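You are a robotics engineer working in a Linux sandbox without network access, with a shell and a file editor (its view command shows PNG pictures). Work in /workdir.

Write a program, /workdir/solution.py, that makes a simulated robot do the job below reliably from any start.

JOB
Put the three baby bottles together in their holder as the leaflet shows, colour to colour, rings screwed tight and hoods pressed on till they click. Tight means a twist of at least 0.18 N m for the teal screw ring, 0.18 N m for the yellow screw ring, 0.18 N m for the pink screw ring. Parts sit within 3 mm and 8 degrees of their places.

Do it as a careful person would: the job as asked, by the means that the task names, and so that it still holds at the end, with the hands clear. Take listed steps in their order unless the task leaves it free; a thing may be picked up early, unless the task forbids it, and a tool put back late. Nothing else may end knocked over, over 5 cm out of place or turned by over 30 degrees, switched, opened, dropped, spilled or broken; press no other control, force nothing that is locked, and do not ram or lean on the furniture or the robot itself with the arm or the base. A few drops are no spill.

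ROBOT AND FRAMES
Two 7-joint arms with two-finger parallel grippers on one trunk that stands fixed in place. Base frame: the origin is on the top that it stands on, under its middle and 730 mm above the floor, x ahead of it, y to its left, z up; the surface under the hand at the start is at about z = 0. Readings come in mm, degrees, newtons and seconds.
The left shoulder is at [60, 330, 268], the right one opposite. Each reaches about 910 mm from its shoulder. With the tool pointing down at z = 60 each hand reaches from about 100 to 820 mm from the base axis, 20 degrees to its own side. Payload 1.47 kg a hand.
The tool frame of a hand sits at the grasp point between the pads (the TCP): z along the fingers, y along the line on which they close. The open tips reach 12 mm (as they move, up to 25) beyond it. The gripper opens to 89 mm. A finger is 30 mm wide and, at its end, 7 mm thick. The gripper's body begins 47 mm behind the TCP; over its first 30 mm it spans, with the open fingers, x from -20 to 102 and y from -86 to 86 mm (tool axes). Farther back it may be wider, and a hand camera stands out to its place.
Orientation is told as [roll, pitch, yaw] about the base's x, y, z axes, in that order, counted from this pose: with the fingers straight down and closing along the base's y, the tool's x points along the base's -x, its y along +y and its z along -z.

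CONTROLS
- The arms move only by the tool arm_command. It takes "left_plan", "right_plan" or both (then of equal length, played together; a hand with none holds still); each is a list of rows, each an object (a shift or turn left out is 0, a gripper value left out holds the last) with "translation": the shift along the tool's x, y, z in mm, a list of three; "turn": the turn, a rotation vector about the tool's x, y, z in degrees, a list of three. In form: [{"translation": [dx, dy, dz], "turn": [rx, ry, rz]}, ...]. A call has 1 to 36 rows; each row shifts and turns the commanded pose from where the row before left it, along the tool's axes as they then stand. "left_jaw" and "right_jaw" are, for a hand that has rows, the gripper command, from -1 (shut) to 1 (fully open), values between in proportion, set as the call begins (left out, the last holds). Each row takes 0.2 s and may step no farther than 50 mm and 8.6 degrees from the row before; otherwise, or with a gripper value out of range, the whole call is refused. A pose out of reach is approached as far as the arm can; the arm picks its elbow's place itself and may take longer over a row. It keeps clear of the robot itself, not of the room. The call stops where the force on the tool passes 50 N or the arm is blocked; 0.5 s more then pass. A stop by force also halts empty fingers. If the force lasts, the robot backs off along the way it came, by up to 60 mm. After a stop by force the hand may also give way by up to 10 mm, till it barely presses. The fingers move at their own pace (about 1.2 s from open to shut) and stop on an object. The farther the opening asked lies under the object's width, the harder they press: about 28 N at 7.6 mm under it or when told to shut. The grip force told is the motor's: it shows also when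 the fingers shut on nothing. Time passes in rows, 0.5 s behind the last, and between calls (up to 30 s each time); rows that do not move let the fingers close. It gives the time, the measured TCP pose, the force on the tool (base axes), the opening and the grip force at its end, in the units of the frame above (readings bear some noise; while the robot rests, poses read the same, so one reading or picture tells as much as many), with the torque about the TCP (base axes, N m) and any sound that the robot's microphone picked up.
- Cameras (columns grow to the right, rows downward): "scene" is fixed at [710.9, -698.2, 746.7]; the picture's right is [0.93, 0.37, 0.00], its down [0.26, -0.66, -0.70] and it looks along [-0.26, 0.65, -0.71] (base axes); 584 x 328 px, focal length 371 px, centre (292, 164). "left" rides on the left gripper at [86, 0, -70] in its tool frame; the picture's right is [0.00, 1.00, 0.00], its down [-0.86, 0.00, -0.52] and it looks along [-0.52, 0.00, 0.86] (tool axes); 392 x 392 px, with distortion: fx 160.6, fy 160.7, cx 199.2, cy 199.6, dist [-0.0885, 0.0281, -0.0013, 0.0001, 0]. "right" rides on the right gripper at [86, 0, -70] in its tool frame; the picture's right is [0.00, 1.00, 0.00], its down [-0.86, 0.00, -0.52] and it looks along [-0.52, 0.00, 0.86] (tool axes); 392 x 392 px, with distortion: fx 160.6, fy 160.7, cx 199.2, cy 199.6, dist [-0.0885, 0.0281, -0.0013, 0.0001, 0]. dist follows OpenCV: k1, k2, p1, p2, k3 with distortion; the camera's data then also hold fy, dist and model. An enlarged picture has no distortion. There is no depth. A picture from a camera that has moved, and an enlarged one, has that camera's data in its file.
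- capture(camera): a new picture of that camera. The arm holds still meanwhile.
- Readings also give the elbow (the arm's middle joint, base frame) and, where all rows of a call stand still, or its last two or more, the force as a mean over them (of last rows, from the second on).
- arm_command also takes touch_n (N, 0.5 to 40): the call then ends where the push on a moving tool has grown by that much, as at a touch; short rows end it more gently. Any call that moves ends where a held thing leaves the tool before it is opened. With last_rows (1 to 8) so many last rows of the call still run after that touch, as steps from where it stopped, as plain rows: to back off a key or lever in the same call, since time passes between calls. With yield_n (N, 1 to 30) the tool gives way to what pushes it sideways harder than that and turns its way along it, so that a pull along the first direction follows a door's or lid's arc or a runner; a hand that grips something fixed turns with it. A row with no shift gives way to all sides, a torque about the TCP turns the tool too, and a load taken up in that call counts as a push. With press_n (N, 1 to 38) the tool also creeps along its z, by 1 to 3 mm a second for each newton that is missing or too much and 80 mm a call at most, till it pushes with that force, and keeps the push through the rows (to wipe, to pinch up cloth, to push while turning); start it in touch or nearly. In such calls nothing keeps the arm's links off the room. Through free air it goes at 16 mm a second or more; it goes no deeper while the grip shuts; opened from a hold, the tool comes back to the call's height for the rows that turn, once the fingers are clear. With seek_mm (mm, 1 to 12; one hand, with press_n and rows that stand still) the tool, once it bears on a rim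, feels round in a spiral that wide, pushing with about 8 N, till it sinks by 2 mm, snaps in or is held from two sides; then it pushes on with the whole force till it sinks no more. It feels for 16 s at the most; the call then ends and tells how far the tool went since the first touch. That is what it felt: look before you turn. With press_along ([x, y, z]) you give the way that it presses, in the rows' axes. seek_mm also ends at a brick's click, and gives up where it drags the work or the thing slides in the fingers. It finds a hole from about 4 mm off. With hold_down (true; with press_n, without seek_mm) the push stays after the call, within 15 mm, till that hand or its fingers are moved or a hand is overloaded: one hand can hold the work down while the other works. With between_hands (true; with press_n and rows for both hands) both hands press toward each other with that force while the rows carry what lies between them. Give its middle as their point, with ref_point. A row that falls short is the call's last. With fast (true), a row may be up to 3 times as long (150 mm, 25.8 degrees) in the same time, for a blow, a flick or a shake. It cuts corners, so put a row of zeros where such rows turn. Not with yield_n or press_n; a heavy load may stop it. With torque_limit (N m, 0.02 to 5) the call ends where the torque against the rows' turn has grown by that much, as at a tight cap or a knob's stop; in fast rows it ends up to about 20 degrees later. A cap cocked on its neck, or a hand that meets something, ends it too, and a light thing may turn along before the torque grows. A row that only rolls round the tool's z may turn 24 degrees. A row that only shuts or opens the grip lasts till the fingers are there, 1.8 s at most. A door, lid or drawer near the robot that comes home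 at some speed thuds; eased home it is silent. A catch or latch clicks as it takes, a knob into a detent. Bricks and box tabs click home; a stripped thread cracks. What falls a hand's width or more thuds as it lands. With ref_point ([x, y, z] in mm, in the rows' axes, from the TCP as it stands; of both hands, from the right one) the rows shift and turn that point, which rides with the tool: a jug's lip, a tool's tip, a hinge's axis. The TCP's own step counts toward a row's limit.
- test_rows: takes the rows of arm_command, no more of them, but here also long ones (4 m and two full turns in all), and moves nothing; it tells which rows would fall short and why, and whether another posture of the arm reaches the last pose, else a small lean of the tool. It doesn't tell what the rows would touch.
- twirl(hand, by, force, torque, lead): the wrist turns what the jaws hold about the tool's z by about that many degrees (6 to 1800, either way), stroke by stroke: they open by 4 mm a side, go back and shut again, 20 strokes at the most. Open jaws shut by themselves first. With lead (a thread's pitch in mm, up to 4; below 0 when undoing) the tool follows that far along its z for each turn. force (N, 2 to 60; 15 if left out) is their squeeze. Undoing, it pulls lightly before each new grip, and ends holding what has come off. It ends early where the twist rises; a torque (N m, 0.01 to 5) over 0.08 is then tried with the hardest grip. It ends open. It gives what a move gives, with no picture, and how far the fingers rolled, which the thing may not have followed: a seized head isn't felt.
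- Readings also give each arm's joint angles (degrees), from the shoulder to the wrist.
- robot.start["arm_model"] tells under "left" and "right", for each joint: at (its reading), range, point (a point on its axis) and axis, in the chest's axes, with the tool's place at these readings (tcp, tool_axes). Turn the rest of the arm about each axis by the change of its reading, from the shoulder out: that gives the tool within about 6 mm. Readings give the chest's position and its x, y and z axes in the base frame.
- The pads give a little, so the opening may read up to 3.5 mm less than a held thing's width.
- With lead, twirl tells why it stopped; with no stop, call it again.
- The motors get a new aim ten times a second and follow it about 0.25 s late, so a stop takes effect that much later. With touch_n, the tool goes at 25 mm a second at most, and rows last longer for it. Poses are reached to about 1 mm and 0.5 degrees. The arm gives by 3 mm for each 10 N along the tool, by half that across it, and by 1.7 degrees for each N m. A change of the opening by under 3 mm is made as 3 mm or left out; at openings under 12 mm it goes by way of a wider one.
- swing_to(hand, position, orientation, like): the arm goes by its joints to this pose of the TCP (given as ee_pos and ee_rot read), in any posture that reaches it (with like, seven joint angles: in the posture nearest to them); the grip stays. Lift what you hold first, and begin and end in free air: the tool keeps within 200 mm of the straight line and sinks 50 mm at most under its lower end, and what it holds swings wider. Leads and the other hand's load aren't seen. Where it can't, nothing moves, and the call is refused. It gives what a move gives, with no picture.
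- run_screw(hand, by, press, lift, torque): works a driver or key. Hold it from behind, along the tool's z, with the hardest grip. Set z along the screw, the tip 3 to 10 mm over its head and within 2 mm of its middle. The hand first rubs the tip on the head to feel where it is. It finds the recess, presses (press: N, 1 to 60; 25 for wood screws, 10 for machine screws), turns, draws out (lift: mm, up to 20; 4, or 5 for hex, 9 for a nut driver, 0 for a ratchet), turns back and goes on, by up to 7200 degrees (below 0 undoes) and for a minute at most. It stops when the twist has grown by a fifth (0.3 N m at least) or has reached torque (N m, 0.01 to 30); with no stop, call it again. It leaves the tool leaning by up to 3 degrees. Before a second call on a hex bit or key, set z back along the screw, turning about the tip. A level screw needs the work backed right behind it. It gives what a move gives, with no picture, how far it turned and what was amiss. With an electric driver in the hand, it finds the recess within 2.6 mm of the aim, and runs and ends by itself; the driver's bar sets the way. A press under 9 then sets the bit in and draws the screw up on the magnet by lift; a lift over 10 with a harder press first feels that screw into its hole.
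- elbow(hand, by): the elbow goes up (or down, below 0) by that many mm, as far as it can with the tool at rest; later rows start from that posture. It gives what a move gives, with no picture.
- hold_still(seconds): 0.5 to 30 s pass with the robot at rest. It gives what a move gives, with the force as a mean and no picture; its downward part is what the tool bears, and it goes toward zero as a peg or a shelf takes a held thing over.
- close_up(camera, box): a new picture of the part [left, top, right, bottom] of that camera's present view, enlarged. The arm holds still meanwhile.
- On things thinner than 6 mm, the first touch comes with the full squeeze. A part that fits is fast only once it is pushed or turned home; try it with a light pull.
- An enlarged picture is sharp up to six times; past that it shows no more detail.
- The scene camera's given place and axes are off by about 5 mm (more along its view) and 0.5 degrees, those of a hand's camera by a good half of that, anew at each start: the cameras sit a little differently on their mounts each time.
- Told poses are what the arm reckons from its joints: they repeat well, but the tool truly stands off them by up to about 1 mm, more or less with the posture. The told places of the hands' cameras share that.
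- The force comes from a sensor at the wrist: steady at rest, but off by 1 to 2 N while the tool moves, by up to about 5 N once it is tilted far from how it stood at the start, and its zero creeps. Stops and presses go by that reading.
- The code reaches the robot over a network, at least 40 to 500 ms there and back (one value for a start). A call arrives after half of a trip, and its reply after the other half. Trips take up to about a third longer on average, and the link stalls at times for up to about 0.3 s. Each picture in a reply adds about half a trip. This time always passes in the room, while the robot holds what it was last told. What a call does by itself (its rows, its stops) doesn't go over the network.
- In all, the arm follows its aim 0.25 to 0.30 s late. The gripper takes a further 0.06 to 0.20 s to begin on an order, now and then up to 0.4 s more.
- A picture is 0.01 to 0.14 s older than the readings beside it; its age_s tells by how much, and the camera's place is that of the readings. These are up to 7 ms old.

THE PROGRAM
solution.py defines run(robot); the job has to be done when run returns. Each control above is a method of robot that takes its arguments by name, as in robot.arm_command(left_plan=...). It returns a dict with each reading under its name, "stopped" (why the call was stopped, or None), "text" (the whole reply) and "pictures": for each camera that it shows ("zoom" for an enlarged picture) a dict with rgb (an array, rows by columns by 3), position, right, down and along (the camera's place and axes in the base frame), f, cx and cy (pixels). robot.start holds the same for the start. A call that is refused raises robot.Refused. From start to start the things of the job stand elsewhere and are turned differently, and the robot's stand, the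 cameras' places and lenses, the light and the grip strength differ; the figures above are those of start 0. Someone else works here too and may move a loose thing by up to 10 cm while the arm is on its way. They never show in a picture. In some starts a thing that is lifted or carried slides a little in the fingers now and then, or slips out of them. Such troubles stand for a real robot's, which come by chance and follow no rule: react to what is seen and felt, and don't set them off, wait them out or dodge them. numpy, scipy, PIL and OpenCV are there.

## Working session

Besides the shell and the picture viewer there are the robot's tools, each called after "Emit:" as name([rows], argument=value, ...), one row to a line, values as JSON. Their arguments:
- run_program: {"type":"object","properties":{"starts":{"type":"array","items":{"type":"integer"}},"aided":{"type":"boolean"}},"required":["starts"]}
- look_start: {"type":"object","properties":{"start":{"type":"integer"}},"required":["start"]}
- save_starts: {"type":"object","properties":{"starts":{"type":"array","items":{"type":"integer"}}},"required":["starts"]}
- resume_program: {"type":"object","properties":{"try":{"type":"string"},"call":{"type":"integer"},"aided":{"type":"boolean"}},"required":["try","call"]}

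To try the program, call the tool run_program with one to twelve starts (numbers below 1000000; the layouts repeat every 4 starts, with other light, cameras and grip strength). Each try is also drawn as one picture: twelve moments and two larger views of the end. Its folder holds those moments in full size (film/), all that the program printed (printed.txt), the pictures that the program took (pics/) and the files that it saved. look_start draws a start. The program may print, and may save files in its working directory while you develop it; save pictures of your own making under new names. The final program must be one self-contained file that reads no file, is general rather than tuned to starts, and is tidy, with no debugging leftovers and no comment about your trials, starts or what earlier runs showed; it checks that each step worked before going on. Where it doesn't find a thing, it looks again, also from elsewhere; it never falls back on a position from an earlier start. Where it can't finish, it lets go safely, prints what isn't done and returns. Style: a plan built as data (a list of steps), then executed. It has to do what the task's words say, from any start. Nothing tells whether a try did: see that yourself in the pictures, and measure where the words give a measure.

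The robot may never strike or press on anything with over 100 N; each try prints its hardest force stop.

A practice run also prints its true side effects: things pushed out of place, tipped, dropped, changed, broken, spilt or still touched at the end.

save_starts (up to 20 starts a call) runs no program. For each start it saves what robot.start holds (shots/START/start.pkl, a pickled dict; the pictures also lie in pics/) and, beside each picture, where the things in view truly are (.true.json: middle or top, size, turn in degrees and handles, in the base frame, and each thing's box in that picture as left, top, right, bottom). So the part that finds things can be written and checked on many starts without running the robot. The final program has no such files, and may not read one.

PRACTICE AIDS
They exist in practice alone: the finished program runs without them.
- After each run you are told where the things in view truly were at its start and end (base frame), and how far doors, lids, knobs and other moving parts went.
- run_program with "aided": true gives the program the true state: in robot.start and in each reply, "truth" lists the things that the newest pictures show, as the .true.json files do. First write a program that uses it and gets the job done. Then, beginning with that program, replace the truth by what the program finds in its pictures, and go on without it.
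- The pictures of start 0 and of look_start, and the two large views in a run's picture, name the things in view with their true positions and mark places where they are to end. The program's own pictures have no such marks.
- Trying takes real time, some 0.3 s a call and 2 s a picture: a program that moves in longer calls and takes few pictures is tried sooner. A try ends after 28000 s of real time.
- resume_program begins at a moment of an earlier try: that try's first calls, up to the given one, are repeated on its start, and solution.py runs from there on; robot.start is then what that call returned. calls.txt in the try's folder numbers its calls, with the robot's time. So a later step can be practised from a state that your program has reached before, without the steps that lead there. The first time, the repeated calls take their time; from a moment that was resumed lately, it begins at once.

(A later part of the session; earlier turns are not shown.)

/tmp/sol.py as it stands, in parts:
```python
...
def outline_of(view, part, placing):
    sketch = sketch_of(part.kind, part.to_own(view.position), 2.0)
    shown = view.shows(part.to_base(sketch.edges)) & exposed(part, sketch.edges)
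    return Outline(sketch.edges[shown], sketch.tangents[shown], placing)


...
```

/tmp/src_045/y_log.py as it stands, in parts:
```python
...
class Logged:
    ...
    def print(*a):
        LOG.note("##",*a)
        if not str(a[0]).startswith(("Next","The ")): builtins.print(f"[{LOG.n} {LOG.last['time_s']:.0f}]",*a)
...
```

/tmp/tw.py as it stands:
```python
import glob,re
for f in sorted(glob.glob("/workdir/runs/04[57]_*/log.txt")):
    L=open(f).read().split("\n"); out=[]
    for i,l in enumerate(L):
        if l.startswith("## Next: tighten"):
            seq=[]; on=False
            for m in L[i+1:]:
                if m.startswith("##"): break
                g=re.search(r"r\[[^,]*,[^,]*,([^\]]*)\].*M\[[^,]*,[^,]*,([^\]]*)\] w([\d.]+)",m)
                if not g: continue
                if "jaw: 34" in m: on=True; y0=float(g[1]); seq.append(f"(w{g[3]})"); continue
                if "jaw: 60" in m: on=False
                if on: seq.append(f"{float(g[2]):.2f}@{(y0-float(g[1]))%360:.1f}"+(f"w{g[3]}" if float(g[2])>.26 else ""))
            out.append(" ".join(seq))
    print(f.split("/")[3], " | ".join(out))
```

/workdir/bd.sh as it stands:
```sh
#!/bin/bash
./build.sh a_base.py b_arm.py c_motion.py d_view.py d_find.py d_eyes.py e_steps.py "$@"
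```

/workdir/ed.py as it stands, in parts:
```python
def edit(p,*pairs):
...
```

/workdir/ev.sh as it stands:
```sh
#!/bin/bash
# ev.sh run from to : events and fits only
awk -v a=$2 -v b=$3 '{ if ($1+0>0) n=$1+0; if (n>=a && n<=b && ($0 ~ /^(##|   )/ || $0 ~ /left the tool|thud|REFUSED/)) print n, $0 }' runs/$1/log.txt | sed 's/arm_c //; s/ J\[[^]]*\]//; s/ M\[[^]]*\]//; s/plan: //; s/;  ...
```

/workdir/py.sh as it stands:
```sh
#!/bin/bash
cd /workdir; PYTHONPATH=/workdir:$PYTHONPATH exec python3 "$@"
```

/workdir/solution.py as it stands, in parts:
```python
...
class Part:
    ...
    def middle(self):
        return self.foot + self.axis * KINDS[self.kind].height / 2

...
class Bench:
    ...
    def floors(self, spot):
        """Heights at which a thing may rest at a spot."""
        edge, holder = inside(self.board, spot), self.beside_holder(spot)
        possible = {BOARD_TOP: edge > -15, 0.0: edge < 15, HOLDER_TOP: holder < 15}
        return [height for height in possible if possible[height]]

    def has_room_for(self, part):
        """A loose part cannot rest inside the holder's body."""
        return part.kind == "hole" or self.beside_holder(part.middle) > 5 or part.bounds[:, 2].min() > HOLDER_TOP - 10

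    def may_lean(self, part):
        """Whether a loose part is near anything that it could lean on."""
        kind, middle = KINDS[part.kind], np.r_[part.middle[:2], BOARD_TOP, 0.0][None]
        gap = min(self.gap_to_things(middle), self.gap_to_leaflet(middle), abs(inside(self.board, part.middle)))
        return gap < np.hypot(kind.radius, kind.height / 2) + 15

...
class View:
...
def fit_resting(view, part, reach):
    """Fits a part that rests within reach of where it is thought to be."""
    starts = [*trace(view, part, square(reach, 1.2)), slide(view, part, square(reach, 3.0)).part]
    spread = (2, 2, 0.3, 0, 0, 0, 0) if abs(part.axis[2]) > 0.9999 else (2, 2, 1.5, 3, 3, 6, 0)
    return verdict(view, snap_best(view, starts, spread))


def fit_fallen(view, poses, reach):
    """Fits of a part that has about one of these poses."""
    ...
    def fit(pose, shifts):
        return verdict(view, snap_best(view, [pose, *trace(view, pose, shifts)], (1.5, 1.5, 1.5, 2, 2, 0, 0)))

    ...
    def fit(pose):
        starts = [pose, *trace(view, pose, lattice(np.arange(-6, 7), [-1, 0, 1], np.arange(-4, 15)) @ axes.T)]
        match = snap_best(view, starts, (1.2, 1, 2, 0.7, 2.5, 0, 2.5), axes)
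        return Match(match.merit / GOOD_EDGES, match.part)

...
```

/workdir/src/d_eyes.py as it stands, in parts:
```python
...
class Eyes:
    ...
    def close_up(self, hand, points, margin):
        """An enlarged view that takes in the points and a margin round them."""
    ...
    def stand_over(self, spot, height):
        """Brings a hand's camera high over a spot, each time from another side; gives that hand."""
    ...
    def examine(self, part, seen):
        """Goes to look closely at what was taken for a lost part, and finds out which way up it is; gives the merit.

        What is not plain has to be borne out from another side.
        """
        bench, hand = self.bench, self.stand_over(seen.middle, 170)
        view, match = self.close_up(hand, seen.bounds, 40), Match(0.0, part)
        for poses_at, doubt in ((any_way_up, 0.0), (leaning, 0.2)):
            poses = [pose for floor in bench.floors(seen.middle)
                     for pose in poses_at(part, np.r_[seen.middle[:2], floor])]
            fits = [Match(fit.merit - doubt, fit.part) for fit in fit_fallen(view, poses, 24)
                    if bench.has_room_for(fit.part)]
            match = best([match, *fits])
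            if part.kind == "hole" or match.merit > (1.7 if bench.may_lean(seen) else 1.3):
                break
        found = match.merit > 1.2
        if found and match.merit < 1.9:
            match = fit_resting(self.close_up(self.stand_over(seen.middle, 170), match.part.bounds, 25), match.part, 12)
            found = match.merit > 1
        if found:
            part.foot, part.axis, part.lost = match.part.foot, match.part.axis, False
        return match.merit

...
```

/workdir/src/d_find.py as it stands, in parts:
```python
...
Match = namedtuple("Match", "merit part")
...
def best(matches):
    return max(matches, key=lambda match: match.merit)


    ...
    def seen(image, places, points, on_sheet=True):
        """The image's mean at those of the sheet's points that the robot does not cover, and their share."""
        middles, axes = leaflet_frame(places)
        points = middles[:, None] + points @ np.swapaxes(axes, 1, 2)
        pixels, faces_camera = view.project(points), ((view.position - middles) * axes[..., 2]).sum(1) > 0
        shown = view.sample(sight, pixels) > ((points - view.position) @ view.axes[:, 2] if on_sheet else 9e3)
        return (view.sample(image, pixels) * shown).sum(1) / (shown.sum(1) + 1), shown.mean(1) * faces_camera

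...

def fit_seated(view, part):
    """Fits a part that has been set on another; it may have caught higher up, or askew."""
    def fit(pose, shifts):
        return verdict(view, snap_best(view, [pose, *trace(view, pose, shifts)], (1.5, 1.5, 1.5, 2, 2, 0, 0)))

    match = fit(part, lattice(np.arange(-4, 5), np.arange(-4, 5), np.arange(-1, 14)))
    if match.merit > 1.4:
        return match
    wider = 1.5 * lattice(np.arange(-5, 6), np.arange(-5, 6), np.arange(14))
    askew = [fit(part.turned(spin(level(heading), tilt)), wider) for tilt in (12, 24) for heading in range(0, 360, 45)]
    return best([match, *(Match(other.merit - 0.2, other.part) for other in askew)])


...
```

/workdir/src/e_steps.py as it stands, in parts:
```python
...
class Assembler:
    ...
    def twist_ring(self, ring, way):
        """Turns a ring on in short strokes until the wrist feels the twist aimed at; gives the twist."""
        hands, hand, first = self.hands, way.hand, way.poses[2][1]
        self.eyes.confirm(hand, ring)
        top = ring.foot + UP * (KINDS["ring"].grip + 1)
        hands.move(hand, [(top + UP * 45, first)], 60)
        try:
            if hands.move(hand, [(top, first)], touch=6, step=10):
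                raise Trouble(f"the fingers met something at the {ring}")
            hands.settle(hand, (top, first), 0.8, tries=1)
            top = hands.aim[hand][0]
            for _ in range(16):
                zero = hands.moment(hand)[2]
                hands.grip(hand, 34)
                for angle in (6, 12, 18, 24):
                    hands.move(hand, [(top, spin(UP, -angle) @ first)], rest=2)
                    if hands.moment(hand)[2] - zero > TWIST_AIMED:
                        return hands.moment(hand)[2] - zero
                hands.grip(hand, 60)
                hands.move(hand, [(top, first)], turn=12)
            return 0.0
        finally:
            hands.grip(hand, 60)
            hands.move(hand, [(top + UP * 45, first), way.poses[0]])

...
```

```bash
cd /workdir; cat /tmp/bash_jobs.1000/33507380a8d9/std*; export OMP_NUM_THREADS=1 OPENBLAS_NUM_THREADS=1; (LINED=1 ./py.sh fa.py 0 2 & sleep 1; LINED=1 ./py.sh fa.py 1 2; wait); cat > fb.py <<'E'
import pickle,numpy as np,sys
from collections import Counter
def load(t): return pickle.load(open(f"/tmp/fa{t}_0.pkl","rb"))+pickle.load(open(f"/tmp/fa{t}_1.pkl","rb"))
good=lambda r,t: abs(r[3]-t)<14 and r[4]<6
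def pick(rows,power,doubt,gate=1.7):
    key=lambda r:(r[1]-doubt*r[0])*r[2]**power
    plain=[r for r in rows if not r[0]]; m=max(plain,key=key)
    if m[1]>gate: return m
    return max(rows,key=key)
if __name__=="__main__":
  for t in ("","1"):
    D=load(t); print("set",t,Counter(d[1] for d in D),"any good",sum(any(good(r,d[2]) for r in d[3]) for d in D))
    for power in (0,.25,.5,.75):
        for doubt in (0.2,):
            C=Counter()
            for f,k,tilt,rows in D:
                m=pick(rows,power,doubt); ok=good(m,tilt); found=m[1]-doubt*m[0]>1.2
                C[k,"ok" if ok and found else "WRONG" if found else "none"]+=1
            print(power,doubt," ".join(f"{k}:{C[k,'ok']}/{C[k,'WRONG']}/{C[k,'none']}" for k in ("bottle","vent","nipple","ring","hood")))
E
./py.sh fb.py
```

```text
real	25m4.414s
user	46m54.655s
sys	2m21.460s
404 202
404 202
49 24
49 25
set  Counter({'nipple': 107, 'bottle': 102, 'ring': 75, 'vent': 71, 'hood': 49}) any good 400
0 0.2 bottle:100/1/1 vent:61/8/2 nipple:105/2/0 ring:73/0/2 hood:37/12/0
0.25 0.2 bottle:100/1/1 vent:62/7/2 nipple:105/2/0 ring:73/0/2 hood:47/2/0
0.5 0.2 bottle:100/1/1 vent:65/4/2 nipple:104/3/0 ring:73/0/2 hood:49/0/0
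0.75 0.2 bottle:100/1/1 vent:65/4/2 nipple:103/4/0 ring:73/0/2 hood:49/0/0
set 1 Counter({'hood': 49}) any good 49
0 0.2 bottle:0/0/0 vent:0/0/0 nipple:0/0/0 ring:0/0/0 hood:37/12/0
0.25 0.2 bottle:0/0/0 vent:0/0/0 nipple:0/0/0 ring:0/0/0 hood:38/11/0
0.5 0.2 bottle:0/0/0 vent:0/0/0 nipple:0/0/0 ring:0/0/0 hood:47/2/0
0.75 0.2 bottle:0/0/0 vent:0/0/0 nipple:0/0/0 ring:0/0/0 hood:47/2/0
```

```bash
cd /workdir; cat > /tmp/e.py <<'E'
from ed import edit
edit("d_find.py",
('''def fit_seated(view, part):''','''def fullest(view, matches):
    """Of fits in different poses, the one that accounts for most: a long outline that fits beats a short one."""
    return max(matches, key=lambda match: match.merit * np.sqrt(len(outline_of(view, match.part, None).points)))


def fit_seated(view, part):'''))
edit("d_eyes.py",
('''self.close_up(hand, seen.bounds, 40), Match(0.0, part)''','''self.close_up(hand, seen.bounds, 40), Match(0.0, seen)'''),
('''            match = best([match, *fits])''','''            match = fullest(view, [match, *fits])'''))
edit("e_steps.py",
('''                for angle in (6, 12, 18, 24):''','''                for angle in (1, 2, 4, *range(6, 25, 3)):'''))
E
./py.sh /tmp/e.py; ./bd.sh; cat > /tmp/w.py <<'E'
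from fb import *
for f,k,tilt,rows in load(""):
    m=pick(rows,.5,.2)
    if not good(m,tilt) or m[1]-.2*m[0]<=1.2:
        g=max((r for r in rows if good(r,tilt)),key=lambda r:r[1],default=None)
        print(f[14:],"true",tilt,"picked",[round(float(x),2) for x in m[:5]],"good",g and [round(float(x),2) for x in g[:5]])
E
./py.sh /tmp/w.py
```

```text
039_start30/f0273_fit_fallen_vent.pkl true 75 picked [0.0, 1.74, 154.0, 76.88, 9.32] good [0.0, 1.67, 158.0, 75.2, 0.71]
039_start36/f0234_fit_fallen_nipple.pkl true 0 picked [1.0, 1.68, 137.0, 36.75, 12.61] good [0.0, 1.39, 133.0, 0.0, 0.75]
039_start37/f0060_fit_fallen_bottle.pkl true 90 picked [1.0, 1.14, 178.0, 147.14, 37.1] good None
041_start45/f0124_fit_fallen_vent.pkl true 75 picked [1.0, 1.04, 134.0, 160.36, 21.0] good None
041_start48/f0284_fit_fallen_ring.pkl true 180 picked [0.0, 1.06, 225.0, 104.89, 14.62] good None
042_start52/f0584_fit_fallen_ring.pkl true 180 picked [1.0, 1.26, 314.0, 35.25, 11.36] good [0.0, 0.62, 221.0, 180.0, 5.75]
042_start56/f0218_fit_fallen_vent.pkl true 67 picked [0.0, 1.72, 215.0, 67.26, 6.14] good [1.0, 1.74, 215.0, 66.2, 2.87]
031_start7/f0192_fit_fallen_nipple.pkl true 0 picked [1.0, 1.73, 137.0, 37.11, 12.55] good [0.0, 1.44, 133.0, 0.0, 1.24]
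034_start25/f0269_fit_fallen_nipple.pkl true 0 picked [1.0, 1.84, 137.0, 38.62, 13.2] good [0.0, 1.69, 129.0, 0.0, 0.67]
034_start26/f0083_fit_fallen_bottle.pkl true 59 picked [0.0, 1.43, 348.0, 93.01, 24.51] good [1.0, 1.51, 350.0, 56.97, 1.43]
042_start54/f0338_fit_fallen_vent.pkl true 84 picked [1.0, 1.8, 156.0, 86.83, 12.09] good [1.0, 1.68, 160.0, 82.36, 2.04]
042_start58/f0142_fit_fallen_vent.pkl true 75 picked [0.0, 0.76, 217.0, 73.21, 29.53] good None
042_start59/f0201_fit_fallen_vent.pkl true 84 picked [1.0, 1.94, 142.0, 89.79, 13.33] good [1.0, 1.69, 142.0, 84.51, 2.23]
```

```bash
cd /workdir; cat > /tmp/e.py <<'E'
from ed import edit
edit("d_eyes.py",
(('''        bench, hand = self.bench, self.stand_over(seen.middle, 170)''','''        if found:
            part.foot, part.axis, part.lost'''),'''        bench, matches = self.bench, []
        view = self.close_up(self.stand_over(seen.middle, 170), seen.bounds, 40)
        for poses_at, doubt in ((any_way_up, 0.0), (leaning, 0.2)):
            poses = [pose for floor in bench.floors(seen.middle)
                     for pose in poses_at(part, np.r_[seen.middle[:2], floor])]
            fits = [Match(fit.merit - doubt, fit.part) for fit in fit_fallen(view, poses, 24)
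                    if bench.has_room_for(fit.part)]
            matches.append(fullest(view, [Match(0.0, seen), *fits]))
            if part.kind == "hole" or matches[0].merit > (1.7 if bench.may_lean(seen) else 1.3):
                break
        match = best(matches)
        found = match.merit > 1.2
        if found and matches[0].merit < 1.9:
            view = self.close_up(self.stand_over(seen.middle, 170), match.part.bounds, 30)
            match = fullest(view, [fit_resting(view, each.part, 12) for each in matches if each.merit > 1.1])
            found = match.merit > 1
'''))
E
./py.sh /tmp/e.py; ./bd.sh; grep -n "def examine" -A28 solution.py; cat src/y_lay.py
```

```text
1737:    def examine(self, part, seen):
1738-        """Goes to look closely at what was taken for a lost part, and finds out which way up it is; gives the merit.
1739-
1740-        What is not plain has to be borne out from another side.
1741-        """
1742-        bench, matches = self.bench, []
1743-        view = self.close_up(self.stand_over(seen.middle, 170), seen.bounds, 40)
1744-        for poses_at, doubt in ((any_way_up, 0.0), (leaning, 0.2)):
1745-            poses = [pose for floor in bench.floors(seen.middle)
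1746-                     for pose in poses_at(part, np.r_[seen.middle[:2], floor])]
1747-            fits = [Match(fit.merit - doubt, fit.part) for fit in fit_fallen(view, poses, 24)
1748-                    if bench.has_room_for(fit.part)]
1749-            matches.append(fullest(view, [Match(0.0, seen), *fits]))
1750-            if part.kind == "hole" or matches[0].merit > (1.7 if bench.may_lean(seen) else 1.3):
1751-                break
1752-        match = best(matches)
1753-        found = match.merit > 1.2
1754-        if found and matches[0].merit < 1.9:
1755-            view = self.close_up(self.stand_over(seen.middle, 170), match.part.bounds, 30)
1756-            match = fullest(view, [fit_resting(view, each.part, 12) for each in matches if each.merit > 1.1])
1757-            found = match.merit > 1
1758-        if found:
1759-            part.foot, part.axis, part.lost = match.part.foot, match.part.axis, False
1760-        return match.merit
1761-
1762-    def search(self, parts):
1763-        """Looks for those of the parts that are lost."""
1764-        bench = self.bench
1765-        lost = [part for part in parts if part.lost]
# practice only: sets parts down gently in odd places and poses, then forgets where they are
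LAY_P=dict(bottle=.3,vent=.3,nipple=.5,ring=.35,hood=.35)
_fit=Assembler.fit; _laid=Counter(); _rng=[]; MOST_TRIES=24
def _shove(self,part,gutter):
    B=self.bench; strokes=np.arange(0,130,3.); choices=[]; gains=[]
    for course in HEADINGS:
        shifts=np.outer(strokes,level(course)); balls=part.balls+np.pad(shifts,((0,0),(0,1)))[:,None]
        gaps,others=(B.gap_to_things(balls,[part]),B.gap_to_leaflet(balls))[::-1 if gutter else 1]; hit=np.flatnonzero(gaps<3)
        if not len(hit) or hit[0]==0 or others[:hit[0]].min()<5: continue
        touched=part.bulk-level(course)*((part.bulk-part.bounds)@level(course)).max()
        for heading in course+np.array([0,180]):
            axes=pointing_down(heading); start=np.r_[touched[:2],max(part.middle[2]-10,12)]-22*level(course)-25*axes[:,2]
            choices.append(self.from_above(part.middle,(start,axes),25)+[(start+shifts[hit[0]]+14*level(course),axes)])
            gains.append(-.1*strokes[hit[0]]+15*(B.beside_holder(balls[hit[0]]).min()<12))
    ways=sorted([w for h in HANDS if choices for w in self.hands.ways(h,choices,hand_balls(0),[part],bonus=gains)],key=lambda w:-w.merit)
    if ways: self.nudge(part,ways); LOG.note("## SHOVED to",np.round(part.middle).tolist())
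def _lay(self,part):
    hands,bench,rng=self.hands,self.bench,_rng[0]
    grasps=useful_grasps(part)
    if part.upright and part.kind in("ring","hood","nipple"): grasps=[Grasp([pointing_down(h,30.) for h in HEADINGS],*grasps[0][1:])]+grasps
    found=next((f for g in grasps if (f:=self.ways_to_pick(part,[g]))),None)
    if not found: return _fit(self,part)
    a,b=part.middle.copy(),bench.base_of(part).foot
    hand=self.pick(*found[1:]); self.check_hold(hand); hold=hands.holds[hand]; hands.held(hand)
    off_board=rng.random()<(.5 if part.kind=="nipple" else .15); near=rng.random()<.5; gutter=rng.random()<.4
    for k in range(400):
        believed=a+(b-a)*rng.random(); spot=believed+np.r_[rng.normal(size=2)*100,0]; e=inside(bench.board,spot)
        if gutter and k<300:
            if bench.gap_to_leaflet(np.r_[spot[:2],20,0][None])>110 or e<10: continue
        elif k<200 and (off_board!=(e<0) or near and not off_board and bench.gap_to_things(np.r_[spot[:2],20,0][None],[part])>50) or e<-60: continue
        if bench.beside_holder(spot)<20: continue
        spot[2]=9 if e>-10 else 0
        lean=rng.choice([-55.,-55.,-55.,-45.,35.] if slant(-hold.axis)>60 else [-55.,-55.,-55.,-50.,0.]); axes=pointing_down(rng.random()*360,lean)
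        ways=hands.ways(hand,[self.bringing(hold,resting(part,axes@hold.axis,spot+UP),axes)],hands.bulk(hand,KINDS[part.kind].wide,hold),[part])
        if ways and ways[0].merit>-30: break
    else: return
    position,axes=hands.begin(ways).poses[-1]
    hands.move(hand,[(np.r_[position[:2],hands.aim[hand][0][2]],axes)])
    if not hands.move(hand,[(position+25*UP,axes)],touch=4,step=10): hands.move(hand,[(position-12*UP,axes)],touch=3,step=3)
    self.let_go(hand); tilt=slant(part.axis)
    if gutter or rng.random()<.6:
        part.lost=True; self.eyes.examine(part,part)
        if not part.lost and not part.upright: _shove(self,part,gutter)
    part.lost,part.foot,part.axis=True,np.r_[believed[:2],120.],UP.copy()
    LOG.note(f"## LAID {part} at {np.round(spot).tolist()} tilt {tilt:.0f} edge {e:.0f}")
def _f(self,part):
    if not _rng: _rng.append(np.random.default_rng(int(LOG.start["pictures"]["scene"]["rgb"].sum())))
    p=[LAY_P[part.kind],.25,0][_laid[part]]
    if not any(self.hands.holds.values()) and _rng[0].random()<p:
        _laid[part]+=1; return _lay(self,part)
    if _laid[part]<1 or _rng[0].random()<.5: _laid[part]=2
    return _fit(self,part)
Assembler.fit=_f
```

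```bash
cd /workdir; sed -i 's/^LAY_P=.*/LAY_P=dict(bottle=.2,vent=.35,nipple=.4,ring=.3,hood=.7)/' src/y_lay.py; ./bd.sh y_log.py y_lay.py
```

```text
(no output)
```

Emit:
run_program(starts=[60,61,62,63], aided=false)

```text
start 60: the program ran to its end; ended at 1356 s after 856 calls; force stops 1, the hardest at 50 N; side effects: none; picture: runs/050_start60/film.png
truly, at the start (base frame, mm): bottle holder middle [439.0, -38.0, 26.0], turned 90.0 degrees; teal vented bottle middle [382.0, -337.0, 57.0], turned 90.0 degrees; vent tube middle [492.0, -253.0, 43.0], turned 90.0 degrees; bottle nipple middle [365.0, 178.0, 29.0], turned 90.0 degrees; yellow vented bottle middle [381.0, -422.0, 57.0], turned 90.0 degrees; vent tube middle [492.0, -338.0, 43.0], turned 90.0 degrees; bottle nipple middle [366.0, 263.0, 29.0], turned 90.0 degrees; pink vented bottle middle [382.0, -252.0, 57.0], turned 90.0 degrees; vent tube middle [491.0, -423.0, 43.0], turned 90.0 degrees; bottle nipple middle [366.0, 348.0, 29.0], turned 90.0 degrees; teal screw ring middle [451.0, 347.0, 20.0], turned 0.0 degrees; teal bottle hood middle [540.0, 176.0, 33.0], turned 0.0 degrees; yellow screw ring middle [450.0, 177.0, 20.0], turned 0.0 degrees; yellow bottle hood middle [541.0, 261.0, 33.0], turned 0.0 degrees; pink screw ring middle [451.0, 262.0, 20.0], turned 0.0 degrees; pink bottle hood middle [541.0, 346.0, 33.0], turned 0.0 degrees
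truly, at the end (base frame, mm): bottle holder middle [439.0, -38.0, 26.0], turned 90.0 degrees; teal vented bottle middle [438.0, -124.0, 63.0], turned 82.0 degrees; yellow vented bottle middle [439.0, -38.0, 63.0], turned 53.0 degrees; pink vented bottle middle [439.0, 48.0, 63.0], turned 75.0 degrees; bottle nipple middle [439.0, 48.0, 135.0], turned 72.0 degrees; teal screw ring middle [438.0, -124.0, 111.0], turned -101.0 degrees; teal bottle hood middle [438.0, -124.0, 137.0], turned 86.0 degrees; yellow screw ring middle [439.0, -38.0, 111.0], turned -14.0 degrees; yellow bottle hood middle [439.0, -38.0, 137.0], turned 90.0 degrees; pink screw ring middle [439.0, 48.0, 111.0], turned 173.0 degrees; pink bottle hood middle [439.0, 48.0, 137.0], turned -68.0 degrees; grey project board middle [479.0, -38.0, 23.0], turned 90.0 degrees; baby bottle leaflet middle [162.0, -47.0, 133.0], turned 92.0 degrees
[330 496] Trouble: the left hand stopped: stopped in row 2 (left hand): the held thing left the tool; the commanded pose is now the measured one.
[856 1356] All three bottles are put together.
[856 1356] real: 1982 s, cpu 121 s

start 61: the program ran to its end; ended at 2227 s after 1051 calls; force stops 0; side effects: none; picture: runs/050_start61/film.png
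truly, at the start (base frame, mm): bottle holder middle [431.0, 17.0, 26.0], turned 91.0 degrees; teal vented bottle middle [379.0, -283.0, 57.0], turned 91.0 degrees; vent tube middle [489.0, -197.0, 43.0], turned 91.0 degrees; bottle nipple middle [354.0, 232.0, 29.0], turned 91.0 degrees; yellow vented bottle middle [380.0, -368.0, 57.0], turned 91.0 degrees; vent tube middle [489.0, -282.0, 43.0], turned 91.0 degrees; bottle nipple middle [353.0, 317.0, 29.0], turned 91.0 degrees; pink vented bottle middle [379.0, -198.0, 57.0], turned 91.0 degrees; vent tube middle [490.0, -367.0, 43.0], turned 91.0 degrees; bottle nipple middle [352.0, 402.0, 29.0], turned 91.0 degrees; teal screw ring middle [437.0, 402.0, 20.0], turned 1.0 degrees; teal bottle hood middle [529.0, 233.0, 33.0], turned 1.0 degrees; yellow screw ring middle [439.0, 232.0, 20.0], turned 1.0 degrees; yellow bottle hood middle [528.0, 318.0, 33.0], turned 1.0 degrees; pink screw ring middle [438.0, 317.0, 20.0], turned 1.0 degrees; pink bottle hood middle [527.0, 403.0, 33.0], turned 1.0 degrees
truly, at the end (base frame, mm): bottle holder middle [432.0, 17.0, 26.0], turned 90.0 degrees; teal vented bottle middle [433.0, -70.0, 63.0], turned 88.0 degrees; yellow vented bottle middle [433.0, 16.0, 63.0], turned 121.0 degrees; pink vented bottle middle [432.0, 102.0, 63.0], turned 85.0 degrees; bottle nipple middle [433.0, 102.0, 135.0], turned 29.0 degrees; teal screw ring middle [433.0, -70.0, 111.0], turned 34.0 degrees; teal bottle hood middle [433.0, -70.0, 137.0], turned 60.0 degrees; yellow screw ring middle [433.0, 16.0, 111.0], turned -10.0 degrees; yellow bottle hood middle [433.0, 16.0, 137.0], turned -99.0 degrees; pink screw ring middle [432.0, 102.0, 111.0], turned 63.0 degrees; pink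 bottle hood middle [432.0, 102.0, 137.0], turned -60.0 degrees; toddler t-shirt middle [342.0, -638.0, 35.0], its own corners (two of the hem, then the upper outer ends) [[435.0, -614.0, 4.0], [342.0, -608.0, 1.0], [266.0, -573.0, 3.0], [374.0, -734.0, 1.0]], the middle of its top edge [251.0, -679.0, 9.0], 22% lying open; grey project board middle [471.0, 18.0, 23.0], turned 91.0 degrees; baby bottle leaflet middle [158.0, -19.0, 133.0], turned 91.0 degrees
[139 360] Trouble: the yellow bottle could not be found.
[1051 2227] All three bottles are put together.
[1051 2227] real: 2952 s, cpu 311 s

start 62: the program ran to its end; ended at 1553 s after 910 calls; force stops 0; side effects: none; picture: runs/050_start62/film.png
truly, at the start (base frame, mm): bottle holder middle [404.0, -66.0, 26.0], turned 135.0 degrees; teal vented bottle middle [577.0, -317.0, 57.0], turned 135.0 degrees; vent tube middle [595.0, -180.0, 43.0], turned 135.0 degrees; bottle nipple middle [200.0, 34.0, 29.0], turned 135.0 degrees; yellow vented bottle middle [637.0, -378.0, 57.0], turned 135.0 degrees; vent tube middle [655.0, -240.0, 43.0], turned 135.0 degrees; bottle nipple middle [140.0, 94.0, 29.0], turned 135.0 degrees; pink vented bottle middle [517.0, -257.0, 57.0], turned 135.0 degrees; vent tube middle [715.0, -300.0, 43.0], turned 135.0 degrees; bottle nipple middle [80.0, 154.0, 29.0], turned 135.0 degrees; teal screw ring middle [140.0, 214.0, 20.0], turned 45.0 degrees; teal bottle hood middle [324.0, 157.0, 33.0], turned 45.0 degrees; yellow screw ring middle [260.0, 94.0, 20.0], turned 45.0 degrees; yellow bottle hood middle [264.0, 217.0, 33.0], turned 45.0 degrees; pink screw ring middle [200.0, 154.0, 20.0], turned 45.0 degrees; pink bottle hood middle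 [204.0, 278.0, 33.0], turned 45.0 degrees
truly, at the end (base frame, mm): bottle holder middle [404.0, -67.0, 26.0], turned 134.0 degrees; teal vented bottle middle [463.0, -129.0, 63.0], turned 104.0 degrees; yellow vented bottle middle [403.0, -68.0, 63.0], turned 150.0 degrees; pink vented bottle middle [343.0, -5.0, 63.0], turned 163.0 degrees; bottle nipple middle [343.0, -5.0, 135.0], turned 30.0 degrees; teal screw ring middle [463.0, -129.0, 111.0], turned 61.0 degrees; teal bottle hood middle [463.0, -129.0, 137.0], turned 72.0 degrees; yellow screw ring middle [403.0, -68.0, 111.0], turned -53.0 degrees; yellow bottle hood middle [403.0, -68.0, 137.0], turned 135.0 degrees; pink screw ring middle [343.0, -5.0, 111.0], turned 64.0 degrees; pink bottle hood middle [343.0, -5.0, 137.0], turned -119.0 degrees; grey project board middle [433.0, -38.0, 23.0], turned 135.0 degrees; baby bottle leaflet middle [250.0, -276.0, 133.0], turned 138.0 degrees
[27 43] Trouble: the teal bottle is not where it was.
[307 484] Trouble: the nipple for the pink bottle does not sit in its place.
[336 523] Trouble: the right arm does not reach that far.
[706 1203] Trouble: the teal ring is not where it was.
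[855 1464] Trouble: the right arm found no way: it found no way there; nothing moved.
[910 1553] All three bottles are put together.
[910 1553] real: 2251 s, cpu 151 s

start 63: the program ran to its end; ended at 1242 s after 675 calls; force stops 0; side effects: none; picture: runs/050_start63/film.png
truly, at the start (base frame, mm): bottle holder middle [443.0, 129.0, 26.0], turned 89.0 degrees; teal vented bottle middle [383.0, -170.0, 57.0], turned 89.0 degrees; vent tube middle [494.0, -87.0, 43.0], turned 89.0 degrees; bottle nipple middle [371.0, 345.0, 29.0], turned 89.0 degrees; yellow vented bottle middle [382.0, -255.0, 57.0], turned 89.0 degrees; vent tube middle [493.0, -172.0, 43.0], turned 89.0 degrees; bottle nipple middle [373.0, 430.0, 29.0], turned 89.0 degrees; pink vented bottle middle [384.0, -85.0, 57.0], turned 89.0 degrees; vent tube middle [492.0, -257.0, 43.0], turned 89.0 degrees; bottle nipple middle [374.0, 515.0, 29.0], turned 89.0 degrees; teal screw ring middle [459.0, 514.0, 20.0], turned -1.0 degrees; teal bottle hood middle [546.0, 343.0, 33.0], turned -1.0 degrees; yellow screw ring middle [456.0, 344.0, 20.0], turned -1.0 degrees; yellow bottle hood middle [548.0, 428.0, 33.0], turned -1.0 degrees; pink screw ring middle [458.0, 429.0, 20.0], turned -1.0 degrees; pink bottle hood middle [549.0, 513.0, 33.0], turned -1.0 degrees
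truly, at the end (base frame, mm): bottle holder middle [444.0, 129.0, 26.0], turned 89.0 degrees; teal vented bottle middle [442.0, 43.0, 63.0], turned 87.0 degrees; yellow vented bottle middle [444.0, 128.0, 63.0], turned -177.0 degrees; pink vented bottle middle [445.0, 214.0, 63.0], turned 122.0 degrees; bottle nipple middle [446.0, 214.0, 135.0], turned -22.0 degrees; teal screw ring middle [442.0, 43.0, 111.0], turned -99.0 degrees; teal bottle hood middle [442.0, 43.0, 137.0], turned -20.0 degrees; yellow screw ring middle [444.0, 128.0, 111.0], turned -5.0 degrees; yellow bottle hood middle [444.0, 128.0, 137.0], turned -15.0 degrees; pink screw ring middle [445.0, 214.0, 111.0], turned -59.0 degrees; pink bottle hood middle [445.0, 214.0, 137.0], turned 102.0 degrees; grey project board middle [483.0, 129.0, 23.0], turned 89.0 degrees; baby bottle leaflet middle [171.0, -24.0, 133.0], turned 94.0 degrees
[573 1065] Trouble: the yellow hood has slipped out of the fingers.
[675 1241] All three bottles are put together.
[675 1241] real: 1816 s, cpu 91 s
```

```bash
cd /workdir; ./bd.sh; tail -3 solution.py; sed -i 's/04\[57\]/050/' /tmp/tw.py; python3 /tmp/tw.py; grep -n -E "passed|50 N|force on the tool (passed|exceed)" runs/050_start60/log.txt | cut -c1-260 | head; grep -E "^[0-9]+ \[" runs/050_start60/log.txt | awk '{ if (match($0,/F\[[^]]*\]/)) { s=substr($0,RSTART+2,RLENGTH-3); split(s,a,","); if (a[1]^2+a[2]^2+a[3]^2>1200) print substr($0,1,230) } }'
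```

```text
        print("Not done: " + "; ".join(step.says for step in undone) + ".")
    else:
        print("All three bottles are put together.")
050_start60 (w46.5) 0.15@0.7 0.17@1.4 0.20@3.4 0.21@5.4 0.21@8.7 0.28@11.2w46.5 | (w46.0) 0.13@0.8 0.15@1.9 0.18@3.6 0.19@5.7 0.22@8.7 0.24@11.5 0.29@14.5w46.0 | (w46.5) 0.20@0.8 0.18@1.5 0.21@3.4 0.22@5.5 0.30@8.3w46.5
050_start61 (w47.2) 0.13@0.8 0.15@1.8 0.17@3.7 0.18@5.8 0.20@8.7 0.27@11.8w47.2 | (w45.9) 0.21@0.6 0.23@1.5 0.25@3.4 0.26@5.5 0.28@8.4w45.9 0.31@11.4w45.9 | (w47.2) 0.09@1.0 0.16@1.7 0.19@3.7 0.22@5.5 0.25@8.5 0.29@11.4w47.2
050_start62 (w46.0) 0.16@0.4 0.16@1.6 0.17@3.4 0.20@5.3 0.25@8.4 0.26@11.2 0.33@13.9w46.0 | (w46.4) 0.20@0.6 0.20@1.7 0.25@3.6 0.23@5.5 0.30@8.5w46.4 | (w46.4) 0.17@0.5 0.18@1.7 0.19@3.6 0.22@5.4 0.23@8.3 0.30@11.4w46.4
050_start63 (w46.0) 0.21@0.7 0.22@1.8 0.25@3.8 0.26@5.6 0.31@8.6w46.0 | (w46.4) 0.25@0.5 0.27@1.5w46.4 0.29@3.3w46.4 0.33@5.5w46.4 | (w47.2) 0.12@0.8 0.14@1.6 0.15@3.5 0.18@5.5 0.17@8.5 0.25@11.6 0.29@14.5w46.8
688:516 [790] l arm_c {jaw: 37,plan: 1} p[443.5,252.8,45.6] r[-0.3,-29.9,45.1] F[-0.7,-0.6,3.8] M[0.02,-0.1,0.01] w45.5 g22.4 J[20,4,-2,150,-69,28,-54] stopped in row 1 (left hand): the force on the tool passed its limit at 50 N (the readings 
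```

```bash
cd /workdir; ./ev.sh 050_start61 55 175 150 | cut -c1-150
```

```text
60 fallen bottle yellow m 2.45 at [343.3, -36.0, 34.3] tilt 90 az 122 
60 ## nudge yellow bottle from [318.0, 5.0, 35.0] by [-28.0, -48.0, 0.0]
68 ## SHOVED to [290.0, -44.0, 35.0]
68 ## LAID yellow bottle at [330.0, -19.0, 9.0] tilt 50 edge 22
74 resting bottle teal m 1.90 at [432.6, -69.8, 15.0] tilt 0 az -143 
74 resting hole yellow m 2.33 at [431.9, 17.7, 42.9] tilt 0 az 129 
74 resting hole pink m 2.31 at [431.2, 103.9, 43.0] tilt 0 az 85 
77 seated bottle yellow m 0.20 at [413.0, 25.1, 38.8] tilt 24 az -47 
81 scan for 1 found 1 ['bottle yellow [429.0, 124.0, 35.0] tilt 90 m 0.49']
84 fallen bottle yellow m 1.38 at [381.2, 121.0, 40.7] tilt 95 az 1 
84 fallen bottle yellow m 1.38 at [381.2, 121.0, 40.7] tilt 95 az 1 
84 scan for 1 found 1 ['bottle yellow [415.0, -5.0, 35.0] tilt 90 m 0.44']
86 fallen bottle yellow m 0.69 at [411.2, -42.8, 34.8] tilt 91 az 78 
86 fallen bottle yellow m 1.05 at [416.0, -5.4, 132.4] tilt 144 az -94 
90 scan for 1 found 1 ['bottle yellow [287.0, -29.0, 35.0] tilt 90 m 0.45']
93 fallen bottle yellow m 2.16 at [280.1, -72.0, 25.8] tilt 89 az 91 
93 ## Next: stand the yellow bottle in its hole.
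93 ## nudge yellow bottle from [280.0, -24.0, 26.0] by [-3.0, 307.0, 0.0]
106 resting nipple teal m 1.61 at [354.4, 231.0, 9.2] tilt 0 az 59 
106 resting nipple yellow m 1.89 at [353.6, 315.8, 9.3] tilt 0 az 106 
106 resting nipple pink m 1.47 at [353.2, 400.5, 9.2] tilt 0 az -3 
106 resting ring yellow m 1.46 at [438.9, 232.0, 9.3] tilt 0 az -79 
106 resting ring pink m 1.84 at [438.0, 316.7, 9.4] tilt 0 az -111 
106 scan for 1 found 0 []
106 scan for 1 found 1 ['bottle yellow [430.0, 53.0, 35.0] tilt 90 m 0.58']
108 fallen bottle yellow m 0.87 at [481.9, 68.4, 35.4] tilt 91 az -180 
108 fallen bottle yellow m 1.19 at [395.4, 53.6, 131.6] tilt 145 az -38 
112 scan for 1 found 0 []
115 resting nipple teal m 2.21 at [353.7, 232.0, 9.3] tilt 0 az 73 
115 resting nipple yellow m 2.08 at [352.7, 317.1, 9.4] tilt 0 az 112 
115 resting nipple pink m 2.08 at [352.0, 402.1, 9.3] tilt 0 az -18 
115 resting ring teal m 1.78 at [437.9, 402.1, 9.3] tilt 0 az -124 
115 resting ring yellow m 1.46 at [439.4, 233.2, 9.5] tilt 0 az 180 
115 resting ring pink m 1.66 at [438.7, 317.6, 9.6] tilt 0 az -70 
115 resting hood teal m 2.82 at [529.2, 233.9, 9.1] tilt 0 az -63 
115 resting hood yellow m 2.60 at [528.7, 318.1, 9.4] tilt 0 az 155 
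115 resting hood pink m 2.79 at [527.9, 402.5, 9.1] tilt 0 az -74 
115 scan for 1 found 0 []
115 scan for 1 found 1 ['bottle yellow [436.0, 129.0, 35.0] tilt 90 m 0.46']
117 fallen bottle yellow m 0.90 at [388.3, 125.6, 37.5] tilt 92 az 0 
117 fallen bottle yellow m 1.14 at [426.6, 144.0, 131.2] tilt 141 az -101 
121 resting nipple teal m 2.04 at [355.4, 232.7, 9.4] tilt 0 az 97 
121 resting nipple yellow m 2.04 at [354.7, 317.9, 9.5] tilt 0 az 120 
121 resting nipple pink m 2.47 at [353.8, 404.1, 9.4] tilt 0 az -68 
121 resting ring yellow m 1.60 at [440.4, 232.4, 9.7] tilt 0 az -151 
121 resting ring pink m 1.82 at [439.8, 317.5, 9.7] tilt 0 az -66 
121 resting hood teal m 2.74 at [530.5, 233.7, 9.1] tilt 0 az -68 
121 scan for 1 found 0 []
121 scan for 1 found 1 ['bottle yellow [430.0, 128.0, 35.0] tilt 90 m 0.44']
124 fallen bottle yellow m 1.36 at [381.2, 121.1, 41.4] tilt 96 az 1 
124 fallen bottle yellow m 1.36 at [381.2, 121.1, 41.4] tilt 96 az 1 
128 resting bottle pink m 2.06 at [379.2, -197.7, 9.3] tilt 0 az -122 
128 resting vent teal m 2.01 at [489.0, -197.1, 9.2] tilt 0 az 140 
128 resting vent yellow m 2.05 at [489.9, -282.3, 9.1] tilt 0 az 148 
128 scan for 1 found 0 []
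128 scan for 1 found 1 ['bottle yellow [417.0, -4.0, 35.0] tilt 90 m 0.42']
130 fallen bottle yellow m 0.75 at [429.6, 2.6, 138.7] tilt 180 az 89 
130 fallen bottle yellow m 1.20 at [427.0, -52.8, 131.8] tilt 144 az 101 
133 resting bottle pink m 2.27 at [379.4, -199.3, 9.4] tilt 0 az -126 
133 resting vent teal m 2.45 at [488.9, -198.3, 9.3] tilt 0 az 146 
133 resting vent yellow m 2.37 at [489.8, -282.7, 9.2] tilt 0 az 140 
133 resting vent pink m 2.43 at [490.5, -367.5, 9.1] tilt 0 az 91 
133 scan for 1 found 0 []
133 scan for 1 found 1 ['bottle yellow [459.0, -19.0, 35.0] tilt 90 m 0.41']
135 fallen bottle yellow m 0.75 at [439.3, 42.3, 66.3] tilt 86 az -92 
135 fallen bottle yellow m 0.97 at [427.7, -70.4, 97.3] tilt 142 az 61 
139 scan for 1 found 0 []
139 ## Trouble: the yellow bottle could not be found.
143 resting nipple teal m 1.63 at [354.3, 231.2, 9.5] tilt 0 az 127 
143 resting nipple yellow m 1.60 at [353.8, 316.6, 9.6] tilt 0 az 124 
143 resting nipple pink m 1.86 at [353.2, 401.7, 9.5] tilt 0 az -75 
143 resting ring teal m 1.92 at [438.0, 401.5, 9.4] tilt 0 az -107 
143 resting ring yellow m 1.48 at [438.7, 231.9, 9.9] tilt 0 az -157 
143 resting ring pink m 1.74 at [438.4, 316.3, 9.9] tilt 0 az -65 
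143 scan for 1 found 0 []
143 scan for 1 found 1 ['bottle yellow [441.0, 105.0, 35.0] tilt 90 m 0.51']
145 fallen bottle yellow m 0.78 at [431.6, 54.2, 40.2] tilt 97 az 91 
145 fallen bottle yellow m 1.23 at [436.5, 49.0, 59.8] tilt 39 az 90 
149 scan for 1 found 0 []
152 resting nipple teal m 2.03 at [355.0, 232.4, 9.7] tilt 0 az 83 
152 resting nipple yellow m 1.79 at [354.3, 317.0, 9.7] tilt 0 az 110 
152 resting nipple pink m 1.96 at [353.1, 402.5, 9.6] tilt 0 az -160 
152 resting ring teal m 1.69 at [438.2, 402.0, 9.6] tilt 0 az -107 
152 resting ring yellow m 1.70 at [439.1, 233.8, 10.0] tilt 0 az -178 
152 resting ring pink m 1.72 at [438.7, 317.0, 9.9] tilt 0 az -64 
152 resting hood teal m 2.57 at [529.2, 233.6, 9.2] tilt 0 az -76 
152 resting hood yellow m 2.84 at [528.7, 318.2, 9.6] tilt 0 az 93 
152 resting hood pink m 2.61 at [528.4, 403.6, 9.1] tilt 0 az -62 
152 scan for 1 found 0 []
152 scan for 1 found 1 ['bottle yellow [254.0, 271.0, 35.0] tilt 90 m 0.44']
155 fallen bottle yellow m 2.28 at [264.1, 228.0, 23.7] tilt 90 az 114 
155 ## Next: stand the yellow bottle in its hole.
157 resting bottle yellow m 2.17 at [264.8, 227.8, 23.2] tilt 89 az 114 
162 held bottle yellow m 1.90 at [264.8, 227.7, 105.8] tilt 90 az 114 
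171 fallen bottle yellow m 2.25 at [569.6, -12.0, 33.9] tilt 89 az 90 
171 ## Next: stand the yellow bottle in its hole.
173 resting bottle yellow m 1.90 at [569.7, -11.1, 34.4] tilt 89 az 90 
```

```bash
cd /workdir/src && cp ../solution.py /tmp/prev_solution.py && ./bd.sh && cmp ../solution.py /tmp/prev_solution.py && echo same; wc -l ../solution.py; python3 /tmp/un.py; cd ..; python3 -c "import ast;ast.parse(open('solution.py').read())"; grep -n "open(\|imwrite\|np.save\|pickle\|truth" solution.py | head
```

```text
2387 ../solution.py
unused ['__init__', '__str__', 'run']
attrs []bash: ./bd.sh: No such file or directory
```

```bash
cd /workdir; ls; ls src; cat bd.sh; cp solution.py /tmp/prev_solution.py && ./bd.sh && cmp solution.py /tmp/prev_solution.py && echo same; wc -l solution.py
```

```text
__pycache__
acc.py
acc2.py
acc3.py
accs.py
bd.sh
bt.sh
build.sh
calib.pkl
col.py
dm.py
e1.py
e10.py
e11.py
e12.py
e13.py
e2.py
e3.py
e4.py
e5.py
e6.py
e7.py
e8.py
e9.py
ed.py
ev.sh
fa.py
fb.py
fit1.py
fit2.py
ft.py
fv.py
hm.py
kin.py
kin2.py
lf.py
lg.sh
lib.py
mc.py
mk.sh
mock.py
mocks.sh
montage.py
off.py
ov.py
pics
py.sh
rect.py
rs.sh
runs
scn.py
shots
show.py
solution.py
src
start0
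stop.sh
t1.py
t2.py
t3.py
t4.py
t5.py
t6.py
t7.py
t8.py
tr.sh
vis.py
a_base.py
b_arm.py
c_motion.py
d_eyes.py
d_find.py
d_view.py
e_steps.py
x_truth.py
y_lay.py
y_log.py
y_par.py
y_resume.py
y_resume_now.py
y_shoot.py
y_stop.py
z_exp.py
z_tw.py
#!/bin/bash
./build.sh a_base.py b_arm.py c_motion.py d_view.py d_find.py d_eyes.py e_steps.py "$@"
same
2387 solution.py
```

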